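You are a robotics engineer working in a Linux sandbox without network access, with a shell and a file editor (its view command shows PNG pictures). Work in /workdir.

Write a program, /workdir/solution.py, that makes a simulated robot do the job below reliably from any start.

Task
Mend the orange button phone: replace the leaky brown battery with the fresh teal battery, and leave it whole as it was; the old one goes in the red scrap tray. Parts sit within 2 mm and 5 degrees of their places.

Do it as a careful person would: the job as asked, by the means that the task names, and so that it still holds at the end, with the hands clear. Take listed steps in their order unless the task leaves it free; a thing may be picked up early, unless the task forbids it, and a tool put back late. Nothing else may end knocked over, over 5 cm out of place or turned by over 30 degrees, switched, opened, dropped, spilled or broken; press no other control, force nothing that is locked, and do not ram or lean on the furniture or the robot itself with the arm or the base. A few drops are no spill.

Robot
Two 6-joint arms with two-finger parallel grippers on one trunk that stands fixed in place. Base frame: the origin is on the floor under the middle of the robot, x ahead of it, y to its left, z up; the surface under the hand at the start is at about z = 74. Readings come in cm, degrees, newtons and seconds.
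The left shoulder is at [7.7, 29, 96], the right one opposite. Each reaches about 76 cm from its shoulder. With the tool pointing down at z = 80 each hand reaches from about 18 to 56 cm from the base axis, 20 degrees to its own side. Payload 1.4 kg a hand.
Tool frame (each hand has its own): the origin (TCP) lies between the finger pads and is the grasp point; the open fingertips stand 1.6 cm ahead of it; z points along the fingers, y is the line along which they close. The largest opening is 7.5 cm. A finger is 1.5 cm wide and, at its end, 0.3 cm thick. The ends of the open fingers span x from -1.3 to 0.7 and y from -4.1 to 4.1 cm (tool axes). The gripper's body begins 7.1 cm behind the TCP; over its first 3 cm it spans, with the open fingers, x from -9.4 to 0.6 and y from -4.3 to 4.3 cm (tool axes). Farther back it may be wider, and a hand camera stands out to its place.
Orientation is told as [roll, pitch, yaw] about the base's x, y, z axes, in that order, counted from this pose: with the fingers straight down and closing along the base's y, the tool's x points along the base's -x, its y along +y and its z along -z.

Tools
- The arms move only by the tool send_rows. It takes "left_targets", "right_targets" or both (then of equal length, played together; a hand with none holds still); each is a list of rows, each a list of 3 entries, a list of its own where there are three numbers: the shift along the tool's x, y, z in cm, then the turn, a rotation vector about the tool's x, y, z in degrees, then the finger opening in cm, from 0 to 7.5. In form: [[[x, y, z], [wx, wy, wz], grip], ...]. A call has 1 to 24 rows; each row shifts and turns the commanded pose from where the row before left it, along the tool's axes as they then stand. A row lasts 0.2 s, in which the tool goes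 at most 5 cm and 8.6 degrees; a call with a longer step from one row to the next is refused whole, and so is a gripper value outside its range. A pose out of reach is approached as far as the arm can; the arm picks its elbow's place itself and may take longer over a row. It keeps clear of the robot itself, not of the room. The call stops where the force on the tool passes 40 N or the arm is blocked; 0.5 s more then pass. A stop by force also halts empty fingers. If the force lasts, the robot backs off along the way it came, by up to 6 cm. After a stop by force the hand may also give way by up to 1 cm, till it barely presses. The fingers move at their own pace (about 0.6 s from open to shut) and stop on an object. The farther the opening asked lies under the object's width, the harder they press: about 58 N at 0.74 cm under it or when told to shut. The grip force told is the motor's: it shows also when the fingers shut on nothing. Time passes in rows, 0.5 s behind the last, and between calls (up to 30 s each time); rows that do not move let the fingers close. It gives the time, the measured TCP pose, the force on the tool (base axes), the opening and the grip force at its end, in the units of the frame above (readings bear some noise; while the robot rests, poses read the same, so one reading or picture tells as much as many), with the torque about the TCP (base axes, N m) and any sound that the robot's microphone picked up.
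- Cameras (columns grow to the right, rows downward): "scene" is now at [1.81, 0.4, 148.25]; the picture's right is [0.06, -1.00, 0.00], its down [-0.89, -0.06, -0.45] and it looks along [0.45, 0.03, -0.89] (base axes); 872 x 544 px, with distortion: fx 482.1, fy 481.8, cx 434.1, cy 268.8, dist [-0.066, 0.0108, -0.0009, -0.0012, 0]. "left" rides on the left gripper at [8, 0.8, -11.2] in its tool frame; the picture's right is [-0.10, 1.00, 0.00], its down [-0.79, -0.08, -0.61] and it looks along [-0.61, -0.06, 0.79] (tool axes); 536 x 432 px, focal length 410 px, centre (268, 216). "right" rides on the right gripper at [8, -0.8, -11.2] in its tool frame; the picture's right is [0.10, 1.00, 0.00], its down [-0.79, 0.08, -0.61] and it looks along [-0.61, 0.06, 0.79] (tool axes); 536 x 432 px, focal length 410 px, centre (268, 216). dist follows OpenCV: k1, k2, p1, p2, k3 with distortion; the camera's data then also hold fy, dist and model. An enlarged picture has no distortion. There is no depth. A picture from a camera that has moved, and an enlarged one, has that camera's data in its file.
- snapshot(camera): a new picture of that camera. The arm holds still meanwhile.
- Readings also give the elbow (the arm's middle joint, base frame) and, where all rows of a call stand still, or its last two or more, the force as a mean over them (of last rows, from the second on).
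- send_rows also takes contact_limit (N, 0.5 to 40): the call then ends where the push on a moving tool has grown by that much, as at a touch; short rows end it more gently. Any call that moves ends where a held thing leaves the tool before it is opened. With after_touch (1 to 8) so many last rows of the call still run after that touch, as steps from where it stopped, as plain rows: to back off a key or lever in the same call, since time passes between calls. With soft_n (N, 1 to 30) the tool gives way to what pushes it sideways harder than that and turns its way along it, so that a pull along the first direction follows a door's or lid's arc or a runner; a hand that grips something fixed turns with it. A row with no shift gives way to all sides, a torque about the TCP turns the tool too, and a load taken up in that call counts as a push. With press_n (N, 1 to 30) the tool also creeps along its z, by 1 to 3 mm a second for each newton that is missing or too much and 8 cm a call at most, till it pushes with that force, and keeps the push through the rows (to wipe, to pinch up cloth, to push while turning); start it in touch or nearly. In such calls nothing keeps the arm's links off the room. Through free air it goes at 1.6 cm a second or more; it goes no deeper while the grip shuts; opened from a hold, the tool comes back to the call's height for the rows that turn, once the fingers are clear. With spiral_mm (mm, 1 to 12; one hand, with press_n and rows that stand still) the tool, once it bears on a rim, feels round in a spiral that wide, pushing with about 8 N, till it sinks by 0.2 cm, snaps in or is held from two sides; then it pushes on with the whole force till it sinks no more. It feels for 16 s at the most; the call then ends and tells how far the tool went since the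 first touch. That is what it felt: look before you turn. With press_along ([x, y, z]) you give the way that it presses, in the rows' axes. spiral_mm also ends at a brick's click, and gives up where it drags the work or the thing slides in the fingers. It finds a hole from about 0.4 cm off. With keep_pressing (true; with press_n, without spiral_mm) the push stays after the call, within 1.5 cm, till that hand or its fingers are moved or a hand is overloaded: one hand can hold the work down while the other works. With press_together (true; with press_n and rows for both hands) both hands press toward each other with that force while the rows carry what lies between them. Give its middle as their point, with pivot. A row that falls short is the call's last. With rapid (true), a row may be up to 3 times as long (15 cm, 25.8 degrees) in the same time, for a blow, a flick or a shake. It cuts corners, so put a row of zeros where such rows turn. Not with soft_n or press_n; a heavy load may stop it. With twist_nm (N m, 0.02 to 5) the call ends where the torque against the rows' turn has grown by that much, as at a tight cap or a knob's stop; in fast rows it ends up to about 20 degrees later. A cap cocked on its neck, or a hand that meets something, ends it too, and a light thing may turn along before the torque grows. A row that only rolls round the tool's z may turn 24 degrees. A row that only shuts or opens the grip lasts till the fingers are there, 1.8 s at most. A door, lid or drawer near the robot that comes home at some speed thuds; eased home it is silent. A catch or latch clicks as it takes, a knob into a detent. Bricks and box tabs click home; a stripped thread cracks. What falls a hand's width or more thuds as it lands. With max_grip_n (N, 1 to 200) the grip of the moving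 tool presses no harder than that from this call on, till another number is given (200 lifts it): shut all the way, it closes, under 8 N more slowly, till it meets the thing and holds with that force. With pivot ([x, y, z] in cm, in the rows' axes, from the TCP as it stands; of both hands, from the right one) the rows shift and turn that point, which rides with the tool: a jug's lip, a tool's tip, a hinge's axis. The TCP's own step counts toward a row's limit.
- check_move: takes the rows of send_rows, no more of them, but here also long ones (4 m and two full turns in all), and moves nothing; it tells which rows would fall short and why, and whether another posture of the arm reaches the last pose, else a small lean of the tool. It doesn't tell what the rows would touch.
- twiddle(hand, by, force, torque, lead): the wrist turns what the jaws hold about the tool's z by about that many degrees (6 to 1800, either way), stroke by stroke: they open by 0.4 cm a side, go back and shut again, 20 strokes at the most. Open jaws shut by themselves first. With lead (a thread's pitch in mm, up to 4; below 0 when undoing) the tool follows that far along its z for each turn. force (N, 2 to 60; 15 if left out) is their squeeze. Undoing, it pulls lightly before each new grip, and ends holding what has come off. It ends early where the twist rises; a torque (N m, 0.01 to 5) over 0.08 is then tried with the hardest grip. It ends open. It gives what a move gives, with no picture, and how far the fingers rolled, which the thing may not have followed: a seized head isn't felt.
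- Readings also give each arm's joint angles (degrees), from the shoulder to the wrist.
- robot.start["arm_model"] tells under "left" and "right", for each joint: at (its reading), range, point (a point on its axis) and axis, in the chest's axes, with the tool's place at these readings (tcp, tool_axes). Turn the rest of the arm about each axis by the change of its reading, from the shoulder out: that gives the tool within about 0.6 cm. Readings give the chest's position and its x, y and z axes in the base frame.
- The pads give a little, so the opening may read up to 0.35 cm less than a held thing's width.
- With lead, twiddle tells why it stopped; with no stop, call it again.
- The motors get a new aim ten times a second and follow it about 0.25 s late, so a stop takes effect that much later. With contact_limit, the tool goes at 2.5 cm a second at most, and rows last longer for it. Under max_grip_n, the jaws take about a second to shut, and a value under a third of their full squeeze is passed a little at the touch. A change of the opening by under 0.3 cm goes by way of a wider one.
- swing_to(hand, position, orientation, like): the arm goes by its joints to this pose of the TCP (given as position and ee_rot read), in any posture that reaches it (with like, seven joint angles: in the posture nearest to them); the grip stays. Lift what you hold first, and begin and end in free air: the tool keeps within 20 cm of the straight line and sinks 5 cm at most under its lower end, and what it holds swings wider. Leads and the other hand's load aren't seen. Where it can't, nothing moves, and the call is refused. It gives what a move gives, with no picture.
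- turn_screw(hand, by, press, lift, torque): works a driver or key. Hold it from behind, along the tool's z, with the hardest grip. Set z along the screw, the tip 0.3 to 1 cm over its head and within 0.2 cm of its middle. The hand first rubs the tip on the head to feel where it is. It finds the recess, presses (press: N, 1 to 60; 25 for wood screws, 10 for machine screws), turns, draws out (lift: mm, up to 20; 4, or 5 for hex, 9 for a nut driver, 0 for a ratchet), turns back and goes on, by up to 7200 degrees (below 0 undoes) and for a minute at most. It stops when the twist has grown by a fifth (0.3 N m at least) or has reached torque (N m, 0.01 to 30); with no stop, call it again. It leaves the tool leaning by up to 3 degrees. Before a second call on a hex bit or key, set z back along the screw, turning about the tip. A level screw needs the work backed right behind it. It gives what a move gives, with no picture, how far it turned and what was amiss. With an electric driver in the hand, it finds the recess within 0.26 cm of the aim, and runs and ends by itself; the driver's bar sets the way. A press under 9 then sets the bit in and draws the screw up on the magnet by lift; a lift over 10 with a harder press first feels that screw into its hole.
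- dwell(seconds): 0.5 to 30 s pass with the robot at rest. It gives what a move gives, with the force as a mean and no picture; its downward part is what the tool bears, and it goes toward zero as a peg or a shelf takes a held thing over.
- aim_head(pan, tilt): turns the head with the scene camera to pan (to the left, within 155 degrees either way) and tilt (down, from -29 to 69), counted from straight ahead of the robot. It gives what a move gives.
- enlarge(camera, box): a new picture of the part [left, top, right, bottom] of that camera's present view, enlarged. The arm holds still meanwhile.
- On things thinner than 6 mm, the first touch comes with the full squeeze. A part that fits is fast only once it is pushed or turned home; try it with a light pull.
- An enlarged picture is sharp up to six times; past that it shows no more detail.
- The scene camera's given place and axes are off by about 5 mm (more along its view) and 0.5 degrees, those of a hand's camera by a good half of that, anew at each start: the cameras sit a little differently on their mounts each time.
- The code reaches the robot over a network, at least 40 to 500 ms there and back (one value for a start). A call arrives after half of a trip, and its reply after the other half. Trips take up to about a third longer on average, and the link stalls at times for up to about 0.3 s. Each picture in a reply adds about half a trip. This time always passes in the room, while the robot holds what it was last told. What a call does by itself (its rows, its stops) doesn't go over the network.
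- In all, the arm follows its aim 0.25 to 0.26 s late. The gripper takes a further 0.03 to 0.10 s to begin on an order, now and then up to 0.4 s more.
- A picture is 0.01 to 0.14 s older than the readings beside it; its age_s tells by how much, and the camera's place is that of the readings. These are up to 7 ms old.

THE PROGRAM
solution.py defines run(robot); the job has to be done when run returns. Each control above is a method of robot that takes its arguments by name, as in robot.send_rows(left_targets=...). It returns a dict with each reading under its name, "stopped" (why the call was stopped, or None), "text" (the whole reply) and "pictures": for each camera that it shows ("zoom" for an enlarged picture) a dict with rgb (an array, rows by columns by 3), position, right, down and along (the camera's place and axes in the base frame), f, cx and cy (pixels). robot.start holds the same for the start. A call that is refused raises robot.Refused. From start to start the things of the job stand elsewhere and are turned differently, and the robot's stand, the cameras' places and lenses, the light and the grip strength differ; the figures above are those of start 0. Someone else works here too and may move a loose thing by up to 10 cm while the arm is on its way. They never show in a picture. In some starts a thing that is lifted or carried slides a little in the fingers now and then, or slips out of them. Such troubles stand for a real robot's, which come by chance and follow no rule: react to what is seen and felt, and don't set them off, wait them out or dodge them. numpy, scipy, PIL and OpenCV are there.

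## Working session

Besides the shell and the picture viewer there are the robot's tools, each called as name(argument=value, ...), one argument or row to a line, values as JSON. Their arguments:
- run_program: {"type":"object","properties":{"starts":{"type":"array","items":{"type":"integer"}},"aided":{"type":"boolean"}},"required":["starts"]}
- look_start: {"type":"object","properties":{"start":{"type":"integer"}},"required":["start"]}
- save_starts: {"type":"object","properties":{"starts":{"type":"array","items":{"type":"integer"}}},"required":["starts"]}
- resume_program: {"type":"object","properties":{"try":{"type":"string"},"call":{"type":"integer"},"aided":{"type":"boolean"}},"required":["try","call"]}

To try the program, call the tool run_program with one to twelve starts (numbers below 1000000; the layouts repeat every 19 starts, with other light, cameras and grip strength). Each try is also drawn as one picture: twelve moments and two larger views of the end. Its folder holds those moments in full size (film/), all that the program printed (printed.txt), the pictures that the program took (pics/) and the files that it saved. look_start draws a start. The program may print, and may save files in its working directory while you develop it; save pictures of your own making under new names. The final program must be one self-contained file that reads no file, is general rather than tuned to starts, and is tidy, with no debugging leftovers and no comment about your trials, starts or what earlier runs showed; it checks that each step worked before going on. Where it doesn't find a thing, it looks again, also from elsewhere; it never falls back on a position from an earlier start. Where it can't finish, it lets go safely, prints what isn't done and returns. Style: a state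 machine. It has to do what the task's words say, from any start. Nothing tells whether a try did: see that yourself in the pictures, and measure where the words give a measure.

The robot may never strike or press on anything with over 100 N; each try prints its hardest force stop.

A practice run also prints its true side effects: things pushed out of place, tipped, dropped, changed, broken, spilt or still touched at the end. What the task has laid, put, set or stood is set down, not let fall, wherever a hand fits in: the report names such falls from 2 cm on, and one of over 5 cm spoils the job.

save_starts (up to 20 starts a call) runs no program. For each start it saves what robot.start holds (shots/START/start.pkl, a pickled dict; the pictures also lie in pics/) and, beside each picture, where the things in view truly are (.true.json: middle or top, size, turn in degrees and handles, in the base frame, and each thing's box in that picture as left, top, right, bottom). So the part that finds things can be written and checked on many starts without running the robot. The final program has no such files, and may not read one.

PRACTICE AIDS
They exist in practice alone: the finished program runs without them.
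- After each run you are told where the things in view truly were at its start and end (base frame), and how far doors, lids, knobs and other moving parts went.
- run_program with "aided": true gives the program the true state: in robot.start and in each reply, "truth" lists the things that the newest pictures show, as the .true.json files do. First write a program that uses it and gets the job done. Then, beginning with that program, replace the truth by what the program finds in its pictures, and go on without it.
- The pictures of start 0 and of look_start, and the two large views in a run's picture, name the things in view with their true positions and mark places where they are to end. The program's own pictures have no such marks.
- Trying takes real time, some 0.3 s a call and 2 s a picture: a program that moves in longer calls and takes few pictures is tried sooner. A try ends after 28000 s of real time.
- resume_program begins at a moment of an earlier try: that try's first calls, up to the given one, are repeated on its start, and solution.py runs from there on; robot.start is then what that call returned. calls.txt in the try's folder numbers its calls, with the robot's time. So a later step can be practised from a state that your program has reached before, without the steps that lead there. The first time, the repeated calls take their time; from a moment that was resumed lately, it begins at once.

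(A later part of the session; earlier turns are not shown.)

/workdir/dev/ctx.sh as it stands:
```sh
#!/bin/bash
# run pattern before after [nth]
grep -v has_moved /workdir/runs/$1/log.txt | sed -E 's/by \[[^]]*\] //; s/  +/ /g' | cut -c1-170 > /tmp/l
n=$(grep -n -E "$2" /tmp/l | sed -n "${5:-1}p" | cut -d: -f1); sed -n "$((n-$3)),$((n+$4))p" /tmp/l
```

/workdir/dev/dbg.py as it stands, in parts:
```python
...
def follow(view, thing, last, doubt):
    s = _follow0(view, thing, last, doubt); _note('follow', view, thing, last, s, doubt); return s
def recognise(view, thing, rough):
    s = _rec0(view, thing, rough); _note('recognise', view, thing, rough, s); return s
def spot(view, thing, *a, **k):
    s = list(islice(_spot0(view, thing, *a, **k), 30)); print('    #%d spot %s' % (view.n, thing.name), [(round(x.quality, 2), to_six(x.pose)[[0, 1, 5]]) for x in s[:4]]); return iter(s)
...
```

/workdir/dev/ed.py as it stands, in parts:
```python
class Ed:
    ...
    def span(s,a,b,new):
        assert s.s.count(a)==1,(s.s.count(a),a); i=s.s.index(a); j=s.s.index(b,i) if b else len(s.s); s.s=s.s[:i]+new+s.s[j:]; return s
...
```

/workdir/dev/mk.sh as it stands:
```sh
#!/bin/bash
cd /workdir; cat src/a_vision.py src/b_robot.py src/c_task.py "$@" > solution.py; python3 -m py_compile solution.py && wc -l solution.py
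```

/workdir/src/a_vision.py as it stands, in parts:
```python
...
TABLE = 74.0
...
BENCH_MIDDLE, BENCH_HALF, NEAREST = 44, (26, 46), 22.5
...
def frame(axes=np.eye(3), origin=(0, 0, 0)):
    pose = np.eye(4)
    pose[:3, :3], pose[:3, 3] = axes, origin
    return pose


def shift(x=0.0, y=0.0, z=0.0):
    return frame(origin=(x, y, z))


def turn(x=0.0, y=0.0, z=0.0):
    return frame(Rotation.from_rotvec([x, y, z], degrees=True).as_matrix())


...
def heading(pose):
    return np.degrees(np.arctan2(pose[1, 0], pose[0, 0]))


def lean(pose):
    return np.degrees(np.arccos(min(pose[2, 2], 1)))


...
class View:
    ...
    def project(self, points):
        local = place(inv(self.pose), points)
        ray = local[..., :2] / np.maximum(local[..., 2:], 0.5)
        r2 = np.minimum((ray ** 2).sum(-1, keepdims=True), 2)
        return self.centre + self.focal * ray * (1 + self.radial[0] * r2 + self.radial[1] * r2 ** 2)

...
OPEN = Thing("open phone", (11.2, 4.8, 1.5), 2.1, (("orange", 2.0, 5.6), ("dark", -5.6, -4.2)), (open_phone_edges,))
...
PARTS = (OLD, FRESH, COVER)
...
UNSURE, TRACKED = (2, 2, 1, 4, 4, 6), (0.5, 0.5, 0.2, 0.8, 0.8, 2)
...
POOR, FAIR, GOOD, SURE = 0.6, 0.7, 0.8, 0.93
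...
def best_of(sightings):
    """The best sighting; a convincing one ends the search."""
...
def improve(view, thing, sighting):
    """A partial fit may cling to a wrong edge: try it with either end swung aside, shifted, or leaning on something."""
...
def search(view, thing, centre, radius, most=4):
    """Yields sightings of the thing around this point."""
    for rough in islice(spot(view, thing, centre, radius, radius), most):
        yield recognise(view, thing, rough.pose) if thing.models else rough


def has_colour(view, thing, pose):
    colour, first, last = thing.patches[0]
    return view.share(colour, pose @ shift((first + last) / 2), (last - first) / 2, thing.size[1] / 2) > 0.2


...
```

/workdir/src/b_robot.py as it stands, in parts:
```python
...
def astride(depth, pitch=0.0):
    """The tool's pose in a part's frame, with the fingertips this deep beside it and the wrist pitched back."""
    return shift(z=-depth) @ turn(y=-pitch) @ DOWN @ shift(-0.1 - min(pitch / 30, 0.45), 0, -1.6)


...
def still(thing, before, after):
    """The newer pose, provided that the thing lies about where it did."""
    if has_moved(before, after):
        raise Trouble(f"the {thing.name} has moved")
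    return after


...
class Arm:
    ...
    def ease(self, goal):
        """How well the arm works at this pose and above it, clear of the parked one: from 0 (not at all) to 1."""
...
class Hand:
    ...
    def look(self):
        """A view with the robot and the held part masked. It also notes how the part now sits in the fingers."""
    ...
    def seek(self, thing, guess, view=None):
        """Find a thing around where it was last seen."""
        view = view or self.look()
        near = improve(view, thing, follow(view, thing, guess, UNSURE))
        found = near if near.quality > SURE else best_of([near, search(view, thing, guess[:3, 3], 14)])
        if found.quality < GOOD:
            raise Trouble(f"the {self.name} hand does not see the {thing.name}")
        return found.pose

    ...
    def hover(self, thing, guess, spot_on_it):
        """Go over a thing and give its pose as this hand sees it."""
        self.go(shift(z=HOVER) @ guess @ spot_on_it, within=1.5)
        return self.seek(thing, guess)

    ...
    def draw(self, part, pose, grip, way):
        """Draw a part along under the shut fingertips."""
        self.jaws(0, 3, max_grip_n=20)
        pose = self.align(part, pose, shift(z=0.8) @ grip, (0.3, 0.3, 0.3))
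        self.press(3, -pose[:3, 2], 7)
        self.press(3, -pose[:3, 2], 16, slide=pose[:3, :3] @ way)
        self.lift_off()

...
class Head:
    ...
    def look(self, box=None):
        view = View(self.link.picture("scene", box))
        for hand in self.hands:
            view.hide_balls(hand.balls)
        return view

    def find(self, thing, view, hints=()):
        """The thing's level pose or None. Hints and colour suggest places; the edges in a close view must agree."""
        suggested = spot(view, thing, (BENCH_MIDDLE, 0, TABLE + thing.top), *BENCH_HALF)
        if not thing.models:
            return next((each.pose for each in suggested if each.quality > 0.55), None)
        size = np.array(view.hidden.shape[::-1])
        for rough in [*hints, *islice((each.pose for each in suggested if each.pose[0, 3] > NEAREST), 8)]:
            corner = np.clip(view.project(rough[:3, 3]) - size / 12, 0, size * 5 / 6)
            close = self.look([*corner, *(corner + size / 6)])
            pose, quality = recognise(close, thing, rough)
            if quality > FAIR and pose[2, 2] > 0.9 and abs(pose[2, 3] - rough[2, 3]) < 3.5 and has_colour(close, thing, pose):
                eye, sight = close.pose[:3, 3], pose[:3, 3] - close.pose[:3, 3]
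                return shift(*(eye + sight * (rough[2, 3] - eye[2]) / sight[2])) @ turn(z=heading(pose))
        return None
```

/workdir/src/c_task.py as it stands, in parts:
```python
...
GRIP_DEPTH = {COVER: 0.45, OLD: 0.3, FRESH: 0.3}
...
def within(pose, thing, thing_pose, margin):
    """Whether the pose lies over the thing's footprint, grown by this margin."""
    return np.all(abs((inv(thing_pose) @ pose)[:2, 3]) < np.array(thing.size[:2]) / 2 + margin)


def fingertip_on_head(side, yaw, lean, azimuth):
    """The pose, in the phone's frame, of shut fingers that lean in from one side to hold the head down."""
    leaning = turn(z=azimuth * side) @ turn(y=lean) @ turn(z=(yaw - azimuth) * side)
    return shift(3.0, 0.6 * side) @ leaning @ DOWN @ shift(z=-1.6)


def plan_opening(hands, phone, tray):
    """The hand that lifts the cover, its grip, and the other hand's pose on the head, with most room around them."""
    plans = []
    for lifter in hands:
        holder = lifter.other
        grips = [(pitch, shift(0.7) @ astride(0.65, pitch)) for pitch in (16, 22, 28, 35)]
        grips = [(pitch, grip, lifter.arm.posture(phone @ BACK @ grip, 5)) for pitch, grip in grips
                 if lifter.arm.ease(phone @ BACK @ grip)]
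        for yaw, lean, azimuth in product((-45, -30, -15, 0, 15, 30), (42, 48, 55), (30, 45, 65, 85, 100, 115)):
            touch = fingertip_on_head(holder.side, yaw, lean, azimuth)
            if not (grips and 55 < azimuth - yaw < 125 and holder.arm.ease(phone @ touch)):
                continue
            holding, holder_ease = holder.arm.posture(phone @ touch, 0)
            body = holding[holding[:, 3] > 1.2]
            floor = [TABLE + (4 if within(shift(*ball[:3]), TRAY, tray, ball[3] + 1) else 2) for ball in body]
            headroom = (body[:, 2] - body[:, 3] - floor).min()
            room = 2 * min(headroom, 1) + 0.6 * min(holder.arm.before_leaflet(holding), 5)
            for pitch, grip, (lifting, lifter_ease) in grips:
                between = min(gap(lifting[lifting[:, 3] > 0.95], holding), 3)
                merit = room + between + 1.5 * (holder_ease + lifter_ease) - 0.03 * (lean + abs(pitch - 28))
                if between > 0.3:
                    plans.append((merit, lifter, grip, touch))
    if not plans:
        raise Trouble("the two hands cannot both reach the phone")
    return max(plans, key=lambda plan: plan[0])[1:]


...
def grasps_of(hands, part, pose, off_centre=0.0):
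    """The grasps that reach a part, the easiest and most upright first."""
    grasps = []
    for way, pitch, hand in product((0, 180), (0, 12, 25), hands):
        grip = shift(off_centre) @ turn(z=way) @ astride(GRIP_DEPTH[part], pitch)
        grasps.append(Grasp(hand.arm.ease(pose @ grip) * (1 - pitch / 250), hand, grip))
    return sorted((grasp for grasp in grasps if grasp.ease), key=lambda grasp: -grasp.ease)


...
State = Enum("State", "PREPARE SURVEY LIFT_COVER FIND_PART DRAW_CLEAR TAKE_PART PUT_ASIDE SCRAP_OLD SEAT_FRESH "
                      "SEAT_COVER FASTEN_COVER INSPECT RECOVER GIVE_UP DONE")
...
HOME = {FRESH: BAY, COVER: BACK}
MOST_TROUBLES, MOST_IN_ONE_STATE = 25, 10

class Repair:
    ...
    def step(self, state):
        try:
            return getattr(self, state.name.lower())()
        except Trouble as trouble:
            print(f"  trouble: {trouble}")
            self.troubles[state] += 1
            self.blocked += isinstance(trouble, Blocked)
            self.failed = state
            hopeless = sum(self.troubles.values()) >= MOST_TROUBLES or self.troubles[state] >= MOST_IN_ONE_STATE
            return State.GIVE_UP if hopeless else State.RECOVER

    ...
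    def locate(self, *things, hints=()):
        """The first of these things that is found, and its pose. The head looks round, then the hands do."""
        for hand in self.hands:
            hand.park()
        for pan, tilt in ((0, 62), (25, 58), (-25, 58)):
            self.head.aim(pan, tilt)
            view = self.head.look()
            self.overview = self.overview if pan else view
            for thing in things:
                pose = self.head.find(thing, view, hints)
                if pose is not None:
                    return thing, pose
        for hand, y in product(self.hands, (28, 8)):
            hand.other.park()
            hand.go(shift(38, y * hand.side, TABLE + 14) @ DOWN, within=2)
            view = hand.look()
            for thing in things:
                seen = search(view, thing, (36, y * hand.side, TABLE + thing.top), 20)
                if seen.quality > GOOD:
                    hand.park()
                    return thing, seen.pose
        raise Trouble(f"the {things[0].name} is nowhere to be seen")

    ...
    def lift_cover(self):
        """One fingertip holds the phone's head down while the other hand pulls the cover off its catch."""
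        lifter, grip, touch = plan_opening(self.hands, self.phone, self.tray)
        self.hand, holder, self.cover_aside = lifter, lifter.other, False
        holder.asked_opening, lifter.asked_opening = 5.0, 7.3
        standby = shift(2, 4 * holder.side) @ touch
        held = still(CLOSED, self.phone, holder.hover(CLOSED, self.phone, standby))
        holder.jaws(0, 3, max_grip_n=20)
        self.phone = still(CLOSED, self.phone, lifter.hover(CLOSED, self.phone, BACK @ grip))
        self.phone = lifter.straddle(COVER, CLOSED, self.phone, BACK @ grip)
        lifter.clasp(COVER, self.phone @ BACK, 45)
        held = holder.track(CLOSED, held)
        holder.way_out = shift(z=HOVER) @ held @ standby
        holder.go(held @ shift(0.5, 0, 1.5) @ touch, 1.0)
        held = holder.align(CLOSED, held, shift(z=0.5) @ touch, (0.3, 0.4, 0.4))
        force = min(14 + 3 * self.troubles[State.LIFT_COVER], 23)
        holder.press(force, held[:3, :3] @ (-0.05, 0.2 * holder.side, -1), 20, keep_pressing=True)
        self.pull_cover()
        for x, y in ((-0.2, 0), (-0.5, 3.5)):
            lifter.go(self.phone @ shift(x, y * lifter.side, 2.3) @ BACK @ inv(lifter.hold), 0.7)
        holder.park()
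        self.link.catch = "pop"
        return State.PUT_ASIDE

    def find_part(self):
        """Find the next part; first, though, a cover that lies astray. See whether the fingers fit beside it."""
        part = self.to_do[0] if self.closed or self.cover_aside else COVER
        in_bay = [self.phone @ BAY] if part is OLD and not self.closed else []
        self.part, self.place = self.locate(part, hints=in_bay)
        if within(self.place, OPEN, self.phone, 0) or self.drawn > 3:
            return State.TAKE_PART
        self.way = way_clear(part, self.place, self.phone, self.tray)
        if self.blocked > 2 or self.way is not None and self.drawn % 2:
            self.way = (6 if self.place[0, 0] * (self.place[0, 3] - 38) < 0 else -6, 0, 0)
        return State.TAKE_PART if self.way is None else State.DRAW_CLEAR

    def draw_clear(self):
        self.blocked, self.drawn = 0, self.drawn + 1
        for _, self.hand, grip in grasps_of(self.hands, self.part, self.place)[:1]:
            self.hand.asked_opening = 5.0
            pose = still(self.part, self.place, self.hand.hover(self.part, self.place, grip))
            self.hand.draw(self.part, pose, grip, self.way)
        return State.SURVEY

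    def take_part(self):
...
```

```bash
cd /workdir; python3 - <<'E'
import sys; sys.path.insert(0,'dev'); from ed import Ed
with Ed('src/b_robot.py') as e:
    e.rep("""        near = improve(view, thing, follow(view, thing, guess, UNSURE))
        found = near if near.quality > SURE else best_of([near, search(view, thing, guess[:3, 3], 14)])
""","""        near = improve(view, thing, follow(view, thing, guess, UNSURE))
        found = best_of(chain([near], search(view, thing, guess[:3, 3], 14)))
""")
    e.span("    def find(self, thing, view, hints=()):",None,'''    def find(self, thing, view, hints=()):
        """The thing's pose or None. Hints and colour suggest places; the edges in a close view must agree."""
        from_leaflet = inv(self.hands[0].arm.leaflet)
        suggested = (each for each in spot(view, thing, (BENCH_MIDDLE, 0, TABLE + thing.top), *BENCH_HALF)
                     if each.pose[0, 3] > NEAREST and (from_leaflet @ each.pose)[0, 3] < 0)
        if not thing.models:
            return next((each.pose for each in suggested if each.quality > 0.55), None)
        size = np.array(view.hidden.shape[::-1])
        for rough in [*hints, *(each.pose for each in islice(suggested, 8))]:
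            corner = np.clip(view.project(rough[:3, 3]) - size / 10, 0, size * 4 / 5)
            close = self.look([*corner, *(corner + size / 5)])
            pose, quality = best_of(chain([recognise(close, thing, rough)], search(close, thing, rough[:3, 3], 8, 1)))
            if quality > FAIR and lean(pose) < 45 and abs(pose[2, 3] - rough[2, 3]) < 3.5 and has_colour(close, thing, pose):
                eye, sight = close.pose[:3, 3], pose[:3, 3] - close.pose[:3, 3]
                axes = pose if thing in PARTS and lean(pose) > 10 else turn(z=heading(pose))
                return frame(axes[:3, :3], eye + sight * (rough[2, 3] - eye[2]) / sight[2])
        return None
''')
with Ed('src/c_task.py') as e:
    e.rep("seen = search(view, thing, (36, y * hand.side, TABLE + thing.top), 20)","seen = best_of(search(view, thing, (36, y * hand.side, TABLE + thing.top), 20))")
    e.rep("""    grasps = []
    for way, pitch, hand in product((0, 180), (0, 12, 25), hands):
        grip = shift(off_centre) @ turn(z=way) @ astride(GRIP_DEPTH[part], pitch)
""","""    grasps, depth = [], GRIP_DEPTH[part] * (1 - lean(pose) / 90)
    for way, pitch, hand in product((0, 180), (0, 12, 25), hands):
        grip = shift(off_centre) @ turn(z=way) @ astride(depth, pitch)
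""")
    e.rep("""def fingertip_on_head(side, yaw, lean, azimuth):""","""def fingertip_on_head(side, yaw, slant, azimuth):""")
    e.rep("turn(z=azimuth * side) @ turn(y=lean)","turn(z=azimuth * side) @ turn(y=slant)")
    e.rep("for yaw, lean, azimuth in product","for yaw, slant, azimuth in product")
    e.rep("fingertip_on_head(holder.side, yaw, lean, azimuth)","fingertip_on_head(holder.side, yaw, slant, azimuth)")
    e.rep("0.03 * (lean + abs(pitch - 28))","0.03 * (slant + abs(pitch - 28))")
    e.rep("""        if within(self.place, OPEN, self.phone, 0) or self.drawn > 3:
            return State.TAKE_PART
""","""        if within(self.place, OPEN, self.phone, 0) or lean(self.place) and self.blocked < 3 or self.drawn > 3:
            return State.TAKE_PART
""")
    e.rep("""        for _, self.hand, grip in grasps_of(self.hands, self.part, self.place)[:1]:
            self.hand.asked_opening = 5.0
            pose = still(self.part, self.place, self.hand.hover(self.part, self.place, grip))
            self.hand.draw(self.part, pose, grip, self.way)
        return State.SURVEY
""","""        for _, hand, grip in grasps_of(self.hands, self.part, self.place):
            if hand.arm.ease(self.place @ shift(*self.way) @ grip):
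                self.hand, hand.asked_opening = hand, 5.0
                pose = still(self.part, self.place, hand.hover(self.part, self.place, grip))
                hand.draw(self.part, pose, grip, self.way)
                return State.SURVEY
        return State.TAKE_PART
""")
    e.rep("""            self.troubles[state] += 1
            self.blocked += isinstance(trouble, Blocked)
            self.failed = state
            hopeless = sum(self.troubles.values()) >= MOST_TROUBLES or self.troubles[state] >= MOST_IN_ONE_STATE
""","""            self.failed, stage = state, (state, len(self.to_do))
            self.troubles[stage] += 1
            self.blocked += isinstance(trouble, Blocked)
            hopeless = sum(self.troubles.values()) >= MOST_TROUBLES or self.troubles[stage] >= MOST_IN_ONE_STAGE
""")
    e.rep("MOST_TROUBLES, MOST_IN_ONE_STATE = 25, 10","MOST_TROUBLES, MOST_IN_ONE_STAGE = 30, 8")
    e.rep("min(14 + 3 * self.troubles[State.LIFT_COVER], 23)","min(14 + 3 * self.troubles[State.LIFT_COVER, len(self.to_do)], 23)")
E
dev/mk.sh dev/dbg.py dev/sab.py
```

```text
1418 solution.py
```

run_program(
  starts=[111,112,114,115,116,126],
  aided=true,
)

```text
start 111: the program ran to its end; ended at 528 s after 373 calls; force stops 0; side effects: none; picture: runs/039_start111/film.png
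truly, at the start (base frame, cm): orange button phone middle [38.1, -6.4, 75.3], turned -121.0 degrees; fresh teal battery middle [42.1, -16.7, 75.6], turned -107.0 degrees; orange battery cover middle [36.6, -5.5, 75.7], turned -121.0 degrees; blue repair pad middle [41.0, -9.9, 74.6], turned -107.0 degrees; red scrap tray middle [45.4, 14.2, 75.5], turned -58.0 degrees; battery leaflet middle [73.2, -12.9, 87.3], turned -97.0 degrees
truly, at the end (base frame, cm): orange button phone middle [38.8, -6.0, 75.3], turned -129.0 degrees; orange battery cover middle [37.4, -4.9, 75.7], turned -129.0 degrees; leaky brown battery middle [45.9, 13.9, 74.7], turned -91.0 degrees; scrap top [45.4, 14.2, 74.4], turned -58.0 degrees; blue repair pad middle [40.8, -10.8, 74.6], turned -107.0 degrees; red scrap tray middle [45.4, 14.2, 75.5], turned -58.0 degrees
  trouble: the cover left the fingers
  trouble: the old battery left the fingers
  trouble: the fresh battery left the fingers
  trouble: something is in the fingers' way at the fresh battery
The phone has its fresh battery and is closed; the old battery is in the scrap tray.
pictures 158

start 112: the program ran to its end; ended at 358 s after 264 calls; force stops 0; side effects: none; picture: runs/039_start112/film.png
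truly, at the start (base frame, cm): orange button phone middle [37.3, -4.2, 75.3], turned -113.0 degrees; fresh teal battery middle [39.4, -13.2, 75.6], turned -122.0 degrees; orange battery cover middle [35.6, -3.5, 75.7], turned -113.0 degrees; scrap top [35.1, 17.3, 74.4], turned -87.0 degrees; red scrap tray middle [35.1, 17.3, 75.5], turned -87.0 degrees; blue repair pad middle [40.2, -6.3, 74.6], turned -122.0 degrees; battery leaflet middle [68.5, -5.6, 87.3], turned -85.0 degrees
truly, at the end (base frame, cm): orange button phone middle [37.3, -2.9, 75.3], turned -114.0 degrees; orange battery cover middle [35.7, -2.1, 75.7], turned -114.0 degrees; leaky brown battery middle [35.2, 17.7, 74.7], turned -90.0 degrees; scrap top [34.8, 18.6, 74.4], turned -87.0 degrees; red scrap tray middle [34.8, 18.6, 75.5], turned -87.0 degrees; blue repair pad middle [40.2, -6.3, 74.6], turned -122.0 degrees
  trouble: the cover left the fingers
  trouble: the old battery left the fingers
The phone has its fresh battery and is closed; the old battery is in the scrap tray.
pictures 111

start 114: the program ran to its end; ended at 606 s after 420 calls; force stops 0; side effects: none; picture: runs/039_start114/film.png
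truly, at the start (base frame, cm): orange button phone middle [37.4, -5.7, 75.3], turned -124.0 degrees; fresh teal battery middle [38.5, -13.6, 75.6], turned -122.0 degrees; orange battery cover middle [35.9, -4.7, 75.7], turned -124.0 degrees; scrap top [33.9, 23.1, 74.4], turned -90.0 degrees; red scrap tray middle [33.9, 23.1, 75.5], turned -90.0 degrees; blue repair pad middle [39.2, -6.7, 74.6], turned -122.0 degrees; battery leaflet middle [71.4, -16.7, 87.3], turned -77.0 degrees
truly, at the end (base frame, cm): orange button phone middle [36.2, -6.6, 75.3], turned -123.0 degrees; orange battery cover middle [34.7, -5.6, 75.7], turned -123.0 degrees; leaky brown battery middle [34.3, 23.8, 74.7], turned -91.0 degrees; scrap top [33.9, 23.1, 74.4], turned -91.0 degrees; red scrap tray middle [33.9, 23.1, 75.5], turned -91.0 degrees; blue repair pad middle [39.1, -6.7, 74.6], turned -122.0 degrees
  trouble: the cover left the fingers
  trouble: the old battery left the fingers
  trouble: the fresh battery left the fingers
  trouble: something is in the fingers' way at the fresh battery
  trouble: the cover left the fingers
The phone has its fresh battery and is closed; the old battery is in the scrap tray.
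pictures 176

start 115: the program ran to its end; ended at 640 s after 355 calls; force stops 0; side effects: none; picture: runs/039_start115/film.png
truly, at the start (base frame, cm): orange button phone middle [37.1, -4.2, 75.3], turned -127.0 degrees; fresh teal battery middle [37.8, -16.9, 75.6], turned -115.0 degrees; orange battery cover middle [35.7, -3.2, 75.7], turned -127.0 degrees; scrap top [27.7, 19.2, 74.4], turned -91.0 degrees; blue repair pad middle [37.7, -10.0, 74.6], turned -115.0 degrees; red scrap tray middle [27.7, 19.2, 75.5], turned -91.0 degrees; battery leaflet middle [69.7, -0.2, 87.3], turned -95.0 degrees
truly, at the end (base frame, cm): orange button phone middle [36.4, -3.9, 75.3], turned -128.0 degrees; orange battery cover middle [35.0, -2.8, 75.7], turned -128.0 degrees; leaky brown battery middle [27.4, 18.7, 74.7], turned -89.0 degrees; scrap top [27.7, 18.1, 74.4], turned -91.0 degrees; red scrap tray middle [27.7, 18.1, 75.5], turned -91.0 degrees; blue repair pad middle [37.7, -10.0, 74.6], turned -115.0 degrees
  trouble: the cover left the fingers
  trouble: the old battery left the fingers
  trouble: the cover left the fingers
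The phone has its fresh battery and is closed; the old battery is in the scrap tray.
pictures 148

start 116: the program ran to its end; ended at 833 s after 389 calls; force stops 0; side effects: none; picture: runs/039_start116/film.png
truly, at the start (base frame, cm): orange button phone middle [42.8, -2.8, 75.3], turned -113.0 degrees; fresh teal battery middle [46.6, -13.8, 75.6], turned -98.0 degrees; orange battery cover middle [41.2, -2.1, 75.7], turned -113.0 degrees; scrap top [56.4, 14.7, 74.4], turned -77.0 degrees; blue repair pad middle [44.5, -7.2, 74.6], turned -98.0 degrees; red scrap tray middle [56.4, 14.7, 75.5], turned -77.0 degrees
truly, at the end (base frame, cm): orange button phone middle [42.7, -2.5, 75.3], turned -112.0 degrees; fresh teal battery middle [46.7, -13.9, 75.6], turned -98.0 degrees; orange battery cover middle [32.3, 11.7, 74.4], turned -123.0 degrees; leaky brown battery middle [36.7, 5.7, 74.3], turned -98.0 degrees; scrap top [56.4, 14.7, 74.4], turned -77.0 degrees; blue repair pad middle [44.6, -7.3, 74.6], turned -98.0 degrees; red scrap tray middle [56.4, 14.7, 75.5], turned -77.0 degrees
  trouble: the cover left the fingers
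  trouble: the old battery left the fingers
  trouble: something is in the fingers' way at the old battery
  trouble: something is in the fingers' way at the old battery
  trouble: something is in the fingers' way at the old battery
  trouble: something is in the fingers' way at the old battery
  trouble: something is in the fingers' way at the old battery
  trouble: something is in the fingers' way at the old battery
  trouble: something is in the fingers' way at the old battery
  trouble: something is in the fingers' way at the old battery
Not done: the old battery is not in its place, the fresh battery is not in its place, the cover is not in its place
pictures 159

start 126: the program ran to its end; ended at 1428 s after 716 calls; force stops 0; side effects: none; picture: runs/039_start126/film.png
truly, at the start (base frame, cm): orange button phone middle [32.2, -8.9, 75.3], turned -65.0 degrees; fresh teal battery middle [36.8, -15.3, 75.6], turned -53.0 degrees; orange battery cover middle [30.5, -9.6, 75.7], turned -65.0 degrees; scrap top [32.8, 11.9, 74.4], turned -97.0 degrees; blue repair pad middle [30.6, -12.2, 74.6], turned -53.0 degrees; red scrap tray middle [32.8, 11.9, 75.5], turned -97.0 degrees; battery leaflet middle [58.5, -16.9, 87.3], turned -93.0 degrees
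truly, at the end (base frame, cm): orange button phone middle [31.7, -8.9, 75.3], turned -65.0 degrees; orange battery cover middle [30.1, -9.6, 75.7], turned -65.0 degrees; leaky brown battery middle [33.1, 11.0, 74.7], turned -89.0 degrees; scrap top [32.8, 11.9, 74.4], turned -97.0 degrees; blue repair pad middle [31.0, -13.0, 74.6], turned -53.0 degrees; red scrap tray middle [32.8, 11.9, 75.5], turned -97.0 degrees; battery leaflet middle [58.5, -16.9, 87.3], turned -93.0 degrees
  trouble: the cover left the fingers
  trouble: the old battery left the fingers
  trouble: something is in the fingers' way at the old battery
  trouble: the old battery is nowhere to be seen
  trouble: the old battery is nowhere to be seen
  trouble: the old battery is nowhere to be seen
  trouble: the old battery is nowhere to be seen
  trouble: the old battery is nowhere to be seen
  trouble: the fresh battery left the fingers
  trouble: something is in the fingers' way at the fresh battery
  trouble: something is in the fingers' way at the fresh battery
  trouble: something is in the fingers' way at the fresh battery
The phone has its fresh battery and is closed; the old battery is in the scrap tray.
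pictures 397
```

```bash
cd /workdir; python3 dev/sum.py 039; dev/ctx.sh 039_start116 "trouble: something" 32 2; dev/ctx.sh 039_start116 "DRAW_CLEAR" 0 30
```

```text
039_start111 L16: LIFT7(pop) aside[!the cover left the fingers] REC take4 aside take5 SCRAP[!the old battery left the fingers] REC take3 SCRAP take6 FRESH[!the fresh battery left the fingers] REC DRAW3 take11[!something is in the fingers' way at the fresh bat] REC take3 FRESH5 take3 COVER4 FAST3(snap) I | F13 ph0.8
039_start112 L17: LIFT4(pop) aside[!the cover left the fingers] REC take4 aside take5 SCRAP[!the old battery left the fingers] REC take5 SCRAP take2 FRESH5 take2 COVER4 FAST3(snap) I | F12 ph1.3
039_start114 L0: LIFT6(pop) aside[!the cover left the fingers] REC take3 aside take4 SCRAP[!the old battery left the fingers] REC take5 SCRAP take4 FRESH[!the fresh battery left the fingers] REC take5[!something is in the fingers' way at the fresh bat] REC DRAW2 take2 FRESH7 take3 COVER[!the cover left the fingers] REC take2 aside take2 COVER5 FAST3(snap) I | F13 ph1.5
039_start115 L1: LIFT3(pop) aside[!the cover left the fingers] REC take3 aside take4 SCRAP[!the old battery left the fingers] REC DRAW1 take3 SCRAP take3 FRESH5 take5 COVER[!the cover left the fingers] REC take3 aside take3 COVER6 FAST1(snap) I | F13 ph0.8
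039_start116 L2: LIFT5(pop) aside[!the cover left the fingers] REC take4 aside take4 SCRAP[!the old battery left the fingers] REC DRAW1 take4[!something is in the fingers' way at the old batte] REC take6[!something is in the fingers' way at the old batte] REC take5[!something is in the fingers' way at the old batte] REC DRAW2 take4[!something is in the fingers' way at the old batte] REC take5[!something is in the fingers' way at the old batte] REC take4[!something is in the fingers' way at the old batte] REC DRAW1 take5[!something is in the fingers' way at the old batte] REC take6[!something is in the fingers' way at the old batte] GIVEUP | F13 ph0.3
039_start126 L12: LIFT5(pop) aside[!the cover left the fingers] REC take4 aside take5 SCRAP[!the old battery left the fingers] REC take3[!something is in the fingers' way at the old batte] REC DRAW1 s[!the old battery is nowhere to be seen] REC s[!the old battery is nowhere to be seen] REC s[!the old battery is nowhere to be seen] REC s[!the old battery is nowhere to be seen] REC s[!the old battery is nowhere to be seen] REC take4 SCRAP take4 FRESH[!the fresh battery left the fingers] REC take8[!something is in the fingers' way at the fresh bat] REC DRAW2 take4[!something is in the fingers' way at the fresh bat] REC take4[!something is in the fingers' way at the fresh bat] REC take4 FRESH4 take5 COVER4 FAST1(snap) I | F12 ph0.5
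 #55 spot closed phone [(0.67, array([ 31. , 11.5, -25. ]))]
 #56 recognise closed phone q0.48 [ 31.45 11.86 75.06 -2.14 4.86 153.59] find<locate<survey
 #56 spot closed phone [(0.68, array([ 31. , 11.5, -25. ]))]
 #56 recognise closed phone q0.48 [ 31.45 11.86 75.06 -2.14 4.86 153.59] search<best_of<find
 #55 spot open phone [(0.79, array([ 42.25, -2.5 , -25. ]))]
 #57 recognise open phone q0.92 [ 42.78 -2.59 75.72 0.12 -0.21 -22.86] find<locate<survey
 #57 spot open phone [(0.77, array([ 42.25, -2.75, -20. ]))]
 #57 recognise open phone q0.92 [ 42.79 -2.59 75.7 0.14 -0.22 -22.85] search<best_of<find
 #57 share orange 0.90
FIND_PART
 #58 spot old battery [(0.75, array([ 20.5 , -38.25, -90. ])), (0.67, array([ 20.75, 9. , -90. ])), (0.63, array([ 20.5 , -28.75, -90. ])), (0.59, array([ 45. , 4.25, -10
 #59 recognise old battery q0.61 [ 42.42 -2.13 76.36 2. 3.62 -22.11] find<locate<find_part
 #59 spot old battery [(0.65, array([ 44.48, 4.23, -10. ]))]
 #59 recognise old battery q0.93 [46.28 4.36 73.52 -1.17 -0.85 -9.08] search<best_of<find
 #59 share brown 0.84
TAKE_PART
 L t283 move<go<hover n16 -> [44.57, 4.39, 82.45] [-0.8, -24.6, -8.5] F [-2.3, 0.9, 0.8] w 5.94 
 #60 follow old battery q0.91 [45.66 4.1 74.53 -0.61 0.46 -6.5 ] seek<hover<take_part
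 #60 spot old battery [(0.6, array([44.14, 4.47, 0. ]))]
 #60 recognise old battery q0.95 [45.62 4.11 74.58 -0.5 0.58 -6.37] search<best_of<seek
 L t291 move<nudge<align n10 -> [45.79, 4.2, 77.18] [-0.1, -24.8, -6.7] F [-1.4, 0.6, 0.1] w 4.14 
 #61 follow old battery q0.94 [45.76 4.31 74.62 -0.68 0.71 -6.12] track<align<straddle
 ERR [ 0.19 -0.14 0.08 0.63 -0.47 -0.62] align<straddle<take_part
 L t293 move<nudge<align n4 -> [45.78, 4.23, 76.45] [-0.4, -24.4, -6.0] F [-0.9, -0.7, 3.3] w 4.14 
 #62 follow old battery q0.95 [45.84 4.3 74.59 -0.82 0.57 -6. ] track<align<straddle
 ERR [ 0.1 -0.1 0.47 0.49 0.07 -0.17] align<straddle<take_part
 L t295 move<nudge<align n3 -> [45.76, 4.22, 76.38] [-1.2, -24.7, -5.6] F [-0.8, 1.4, 6.0] w 4.13 
 #63 follow old battery q0.95 [45.83 4.27 74.56 -0.91 0.54 -5.99] track<align<straddle
 ERR [ 0.1 -0.09 0.44 -0.15 -0.19 -0.11] align<straddle<take_part
 L t297 move<nudge<align n3 -> [45.78, 4.25, 76.34] [-1.4, -24.6, -5.5] F [-2.2, 1.2, 6.5] w 4.13 
 L t298 move<lift_off<align n4 -> [45.83, 4.28, 76.48] [-1.5, -24.6, -5.4] F [0.7, -2.4, -0.6] w 4.14 
 L t299 move<lift_off<align n3 -> [45.85, 4.29, 77.16] [-1.4, -24.7, -5.3] F [-0.6, -0.1, -0.1] w 4.14 
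 trouble: something is in the fingers' way at the old battery
RECOVER
 L t301 jaws<recover<step n3 -> [45.73, 4.36, 77.12] [-1.3, -24.5, -5.2] F [-1.0, -0.4, -0.2] w 4.64 
DRAW_CLEAR
 L t227 move<go<hover n17 -> [44.48, 1.8, 82.66] [-0.6, -12.1, -13.7] F [-4.5, 2.6, -0.4] w 5.0 
 #52 follow old battery q0.94 [ 44.43 1.51 75.19 -0.19 0.05 -11.15] seek<hover<draw_clear
 L t232 jaws<draw<draw_clear n3 -> [44.55, 1.78, 82.45] [-0.4, -12.2, -14.1] F [0.4, -0.1, -0.1] w 0.09 
 L t235 move<nudge<align n10 -> [44.58, 1.52, 77.62] [0.0, -12.3, -11.3] F [-1.2, 1.7, 0.9] w 0.09 
 #53 follow old battery q0.91 [ 44.52 1.5 75.24 -0.32 0.07 -11.19] track<align<draw
 ERR [-0.11 0.01 0.21 0.32 -0.34 -0.11] align<draw<draw_clear
 L t237 press<draw<draw_clear n7 -> [44.69, 1.41, 77.0] [-0.1, -12.4, -11.2] F [0.0, -0.3, 3.6] w 0.09 
 L t241 press<draw<draw_clear n16 -> [46.0, 4.21, 76.67] [-1.8, -14.1, -10.9] F [1.2, -2.2, 4.3] w 0.1 
 TRUE leaky brown battery [45.7, 4.3, 74.6] -9.0 11 [74.0, 75.2]
 L t243 move<lift_off<draw n4 -> [45.35, 5.04, 76.65] [-0.4, -12.2, -11.2] F [0.7, -0.3, -0.4] w 0.09 
 TRUE leaky brown battery [45.7, 4.6, 74.3] -8.0 0 [74.0, 74.6]
 L t244 move<lift_off<draw n3 -> [45.19, 5.07, 77.48] [-0.3, -11.8, -11.3] F [-0.7, 0.1, -2.0] w 0.09 
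SURVEY
 L t246 move<go<rise n6 -> [45.24, 5.15, 82.47] [-0.3, -11.9, -11.3] F [-0.7, -0.2, -1.1] w 0.09 
 L t249 move<go<park n12 -> [24.06, 34.05, 96.99] [-0.1, -0.1, 20.1] F [2.1, -0.7, 1.6] w 0.09 
 #54 spot scrap tray [(0.83, array([57.5 , 14.75, 15. ]))]
 #54 holds_old False
 #55 spot closed phone [(0.67, array([ 31. , 11.5, -25. ]))]
 #56 recognise closed phone q0.48 [ 31.45 11.86 75.06 -2.14 4.86 153.59] find<locate<survey
 #56 spot closed phone [(0.68, array([ 31. , 11.5, -25. ]))]
 #56 recognise closed phone q0.48 [ 31.45 11.86 75.06 -2.14 4.86 153.59] search<best_of<find
 #55 spot open phone [(0.79, array([ 42.25, -2.5 , -25. ]))]
 #57 recognise open phone q0.92 [ 42.78 -2.59 75.72 0.12 -0.21 -22.86] find<locate<survey
 #57 spot open phone [(0.77, array([ 42.25, -2.75, -20. ]))]
 #57 recognise open phone q0.92 [ 42.79 -2.59 75.7 0.14 -0.22 -22.85] search<best_of<find
 #57 share orange 0.90
FIND_PART
 #58 spot old battery [(0.75, array([ 20.5 , -38.25, -90. ])), (0.67, array([ 20.75, 9. , -90. ])), (0.63, array([ 20.5 , -28.75, -90. ])), (0.59, array([ 45. , 4.25, -10
 #59 recognise old battery q0.61 [ 42.42 -2.13 76.36 2. 3.62 -22.11] find<locate<find_part
 #59 spot old battery [(0.65, array([ 44.48, 4.23, -10. ]))]
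```

View /workdir/runs/039_start116/film.png

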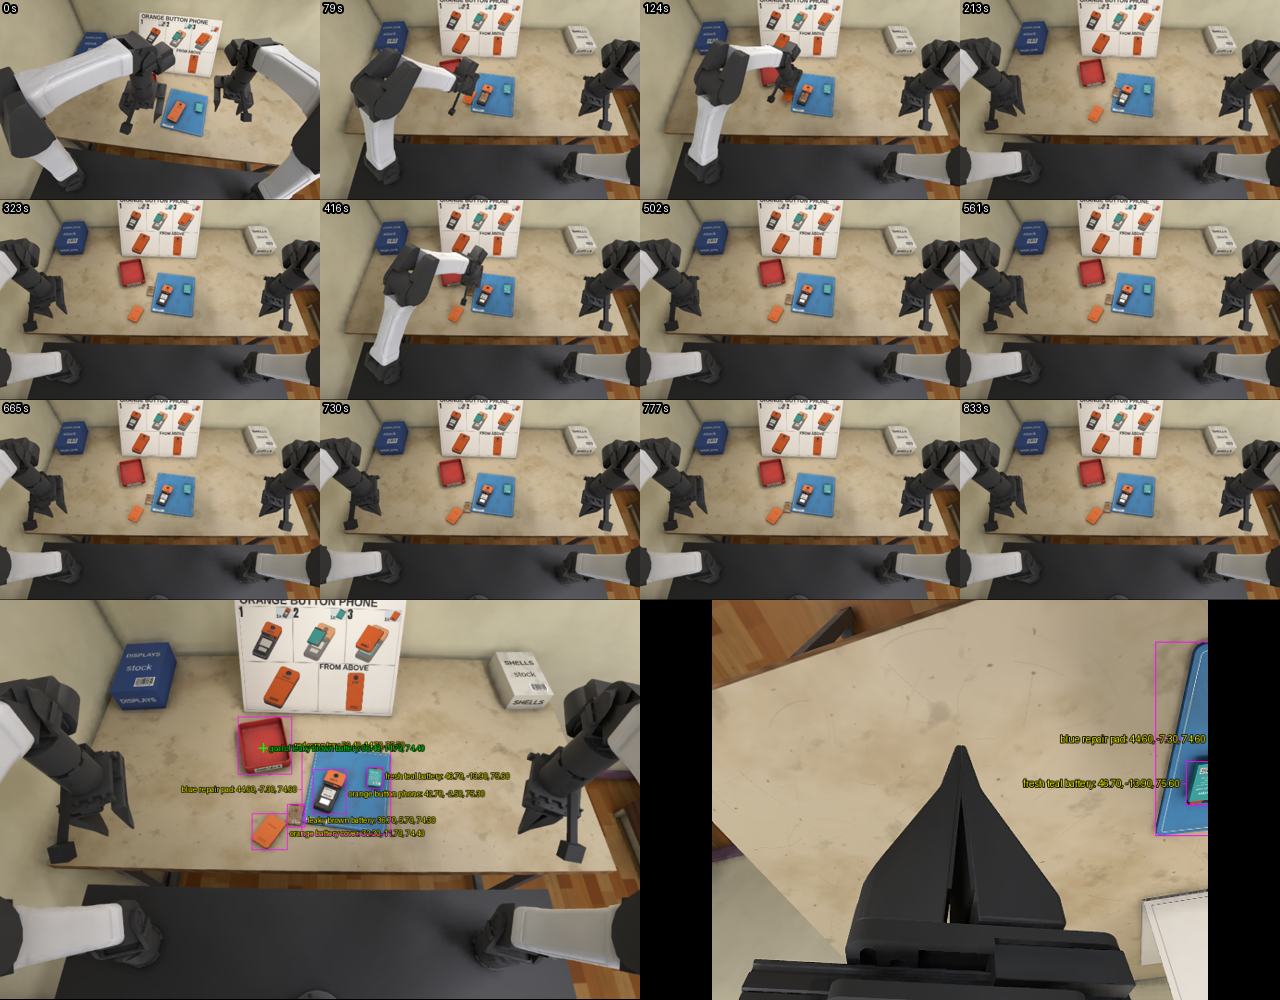

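```bash
cd /workdir; dev/ctx.sh 039_start126 "trouble: something" 24 75 | grep -v "closed phone\|open phone" | cut -c1-150
```

```text
 #50 share orange 0.86
FIND_PART
 #51 spot old battery [(0.65, array([30.5 , -5.25, 20. ])), (0.62, array([20.5, 3.5, 85. ])), (0.62, array([ 31.25, 36. , -75. ])), (0.59, array([ 27.
 #52 recognise old battery q0.63 [31.29 -9.94 76.36 -5.85 9.6 24.23] find<locate<find_part
 #52 spot old battery [(0.71, array([30.27, -5.09, 25. ]))]
 #52 recognise old battery q0.97 [30.56 -5.09 75.39 0.85 1.56 25.75] search<best_of<find
 #52 share brown 0.77
TAKE_PART
 L t212 move<go<hover n17 -> [30.32, -5.04, 82.62] [-0.6, -0.2, 25.2] F [-1.4, 2.1, 0.1] w 5.92 
 #53 follow old battery q1.00 [30.85 -3.62 75.07 2.17 2.61 24.62] seek<hover<take_part
 L t216 move<nudge<align n11 -> [31.13, -3.94, 77.61] [2.8, 2.6, 24.8] F [-0.1, -0.5, 2.1] w 4.14 
 TRUE orange button phone [31.6, -9.3, 75.3] 26.0 0 [74.6, 76.1]
 #54 follow old battery q1.00 [31.22 -3.83 75.19 2.24 2.71 24.98] track<align<straddle
 ERR [-0.32 0.06 0.02 0.05 0.45 -0.26] align<straddle<take_part
 L t218 move<nudge<align n4 -> [31.21, -3.86, 77.54] [2.7, 2.6, 24.5] F [-1.4, 0.9, 6.0] w 4.13 
 #55 follow old battery q1.00 [31.27 -3.75 75.18 2.35 2.81 24.98] track<align<straddle
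 ERR [-0.29 0.04 1.06 -0.16 0.36 -0.56] align<straddle<take_part
 L t219 move<nudge<align n4 -> [31.25, -3.92, 77.49] [2.4, 3.1, 24.8] F [-1.5, 2.9, 10.3] w 4.11 
 L t221 move<lift_off<align n4 -> [31.26, -4.0, 77.54] [2.4, 3.0, 25.3] F [-1.3, 1.6, 5.0] w 4.1 
 TRUE orange button phone [31.7, -9.4, 75.3] 26.0 0 [74.6, 76.1]
 L t222 move<lift_off<align n3 -> [31.3, -4.0, 77.56] [2.5, 2.8, 25.5] F [-1.5, 0.8, 1.4] w 4.1 
 L t224 move<lift_off<align n3 -> [31.36, -3.63, 77.75] [3.5, 2.0, 25.7] F [0.1, 0.4, 0.1] w 4.1 
 TRUE orange button phone [31.9, -9.2, 75.3] 26.0 0 [74.6, 76.1]
 L t225 move<lift_off<align n3 -> [31.51, -3.72, 78.87] [3.3, 1.7, 25.7] F [1.2, -3.4, -1.5] w 4.1 
 trouble: something is in the fingers' way at the old battery
RECOVER
 L t226 jaws<recover<step n3 -> [31.55, -3.73, 78.91] [3.2, 1.7, 25.7] F [0.8, -0.4, 0.3] w 4.62 
SURVEY
 L t227 move<go<rise n4 -> [31.45, -3.61, 82.41] [3.3, 1.7, 25.6] F [0.9, -0.5, -1.2] w 4.62 
 L t230 move<go<park n12 -> [24.02, 34.11, 97.03] [0.1, -0.3, 20.1] F [-0.8, 0.0, -0.8] w 4.62 
 #56 spot scrap tray [(0.83, array([ 33. , 11.75, -10. ]))]
 #56 holds_old False
 #59 share orange 0.86
FIND_PART
 #60 spot old battery [(0.67, array([30.25, -5.5 , 25. ])), (0.61, array([20.5, 4. , 85. ])), (0.6, array([ 27.25, 4.5 , -10. ])), (0.6, array([42.25,
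 #61 recognise old battery q0.60 [31.63 -9.71 76.24 -5.08 9.09 22.85] find<locate<find_part
 #61 spot old battery [(0.73, array([30.06, -5.3 , 25. ]))]
 #61 recognise old battery q0.98 [30.57 -5.09 75.39 0.73 1.54 25.72] search<best_of<find
 #61 share brown 0.77
DRAW_CLEAR
 R t257 move<go<hover n14 -> [30.3, -5.14, 82.16] [0.1, 0.5, 25.4] F [-2.0, -2.0, 0.3] w 5.05 
 #62 follow old battery q1.00 [31.18 -3.83 75.12 -0.14 -2.65 24.86] seek<hover<draw_clear
 R t261 jaws<draw<draw_clear n3 -> [30.48, -4.96, 82.11] [0.0, 0.2, 25.9] F [-0.2, -1.1, 0.7] w 0.0 
 R t264 move<nudge<align n10 -> [31.12, -3.89, 77.31] [-0.5, -1.9, 24.9] F [0.8, 0.2, -0.2] w 0.0 
 #63 follow old battery q1.00 [30.94 -3.68 75.13 -0.09 -2.74 24.73] track<align<draw
 ERR [ 0.08 -0.29 0.07 0.18 0.74 0.16] align<draw<draw_clear
 R t266 press<draw<draw_clear n7 -> [31.17, -3.82, 76.9] [-0.4, -2.1, 24.9] F [-0.4, -0.6, 3.3] w 0.0 
 R t270 press<draw<draw_clear n16 -> [29.59, -0.66, 76.94] [-1.3, -2.0, 24.9] F [-2.9, -3.6, 4.1] w 0.0 
 TRUE leaky brown battery [29.6, -2.0, 74.9] 26.0 0 [74.6, 75.1]
 R t271 move<lift_off<draw n4 -> [29.63, -0.24, 77.34] [-1.2, -2.3, 25.0] F [-0.8, -0.5, -0.1] w 0.0 
 R t273 move<lift_off<draw n3 -> [29.5, -0.36, 78.02] [-1.3, -1.9, 25.0] F [1.4, 0.3, -0.2] w 0.0 
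SURVEY
 R t274 move<go<rise n5 -> [29.54, -0.39, 82.54] [-1.3, -2.0, 25.0] F [-0.1, -0.2, -0.4] w 0.0 
 R t277 move<go<park n11 -> [23.87, -34.0, 96.75] [0.6, 0.9, -20.4] F [-1.7, 1.2, -2.5] w 0.0 
 #64 spot scrap tray [(0.83, array([ 33. , 11.75, -10. ]))]
 #64 holds_old False
 #67 share orange 0.87
FIND_PART
 #68 spot old battery [(0.75, array([ 28.5, -1. , -25. ])), (0.6, array([ 27.25, 4.5 , -10. ])), (0.57, array([61.25, 32.25, 0. ])), (0.56, array([ 25
 #69 recognise old battery q0.61 [31.71 -9.74 76.06 -4.58 8.95 22.93] find<locate<find_part
 #69 spot old battery []
 #70 recognise old battery q0.22 [ 28.32 -0.14 75.51 -0.43 -0.12 147.23] find<locate<find_part
 #70 spot old battery []
 #71 recognise old battery q0.29 [28.07 4.48 75.56 0.56 0.1 -5.53] find<locate<find_part
 #71 spot old battery []
 #72 recognise old battery q0.27 [24.78 16.67 75.28 0.8 -0.75 82.36] find<locate<find_part
 #72 spot old battery []
 #73 recognise old battery q0.00 None find<locate<find_part
 #73 spot old battery []
 #74 recognise old battery q0.34 [23.97 12.3 75.38 0.97 -1.54 82.94] find<locate<find_part
 #74 spot old battery []
 #75 recognise old battery q0.00 None find<locate<find_part
 #75 spot old battery []
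 #76 recognise old battery q0.00 None find<locate<find_part
 #76 spot old battery []
 #77 recognise old battery q0.03 [ 31.02 42.88 75.43 -0.07 -0.07 175.16] find<locate<find_part
 #77 spot old battery []
 #78 spot old battery [(0.71, array([ 28.25, -1.25, -30. ])), (0.64, array([42. , 28.75, 25. ])), (0.63, array([20.5 , 3.75, 85. ])), (0.61, array([ 2
 #79 recognise old battery q0.58 [ 31.49 -9.71 76.61 -10.03 9.23 22.09] find<locate<find_part
 #79 spot old battery []
 #80 recognise old battery q0.25 [ 27.7 0.09 75.14 1.03 1.17 -30.84] find<locate<find_part
 #80 spot old battery []
 #81 recognise old battery q0.02 [40.5 28.05 75.17 0.05 -0.07 24.87] find<locate<find_part
 #81 spot old battery []
 #82 recognise old battery q0.30 [28.04 4.37 75.31 0.01 -0.11 -7.26] find<locate<find_part
 #82 spot old battery []
 #83 recognise old battery q0.12 [24.57 17.49 75.25 0.12 -0.24 88.64] find<locate<find_part
 #83 spot old battery []
```

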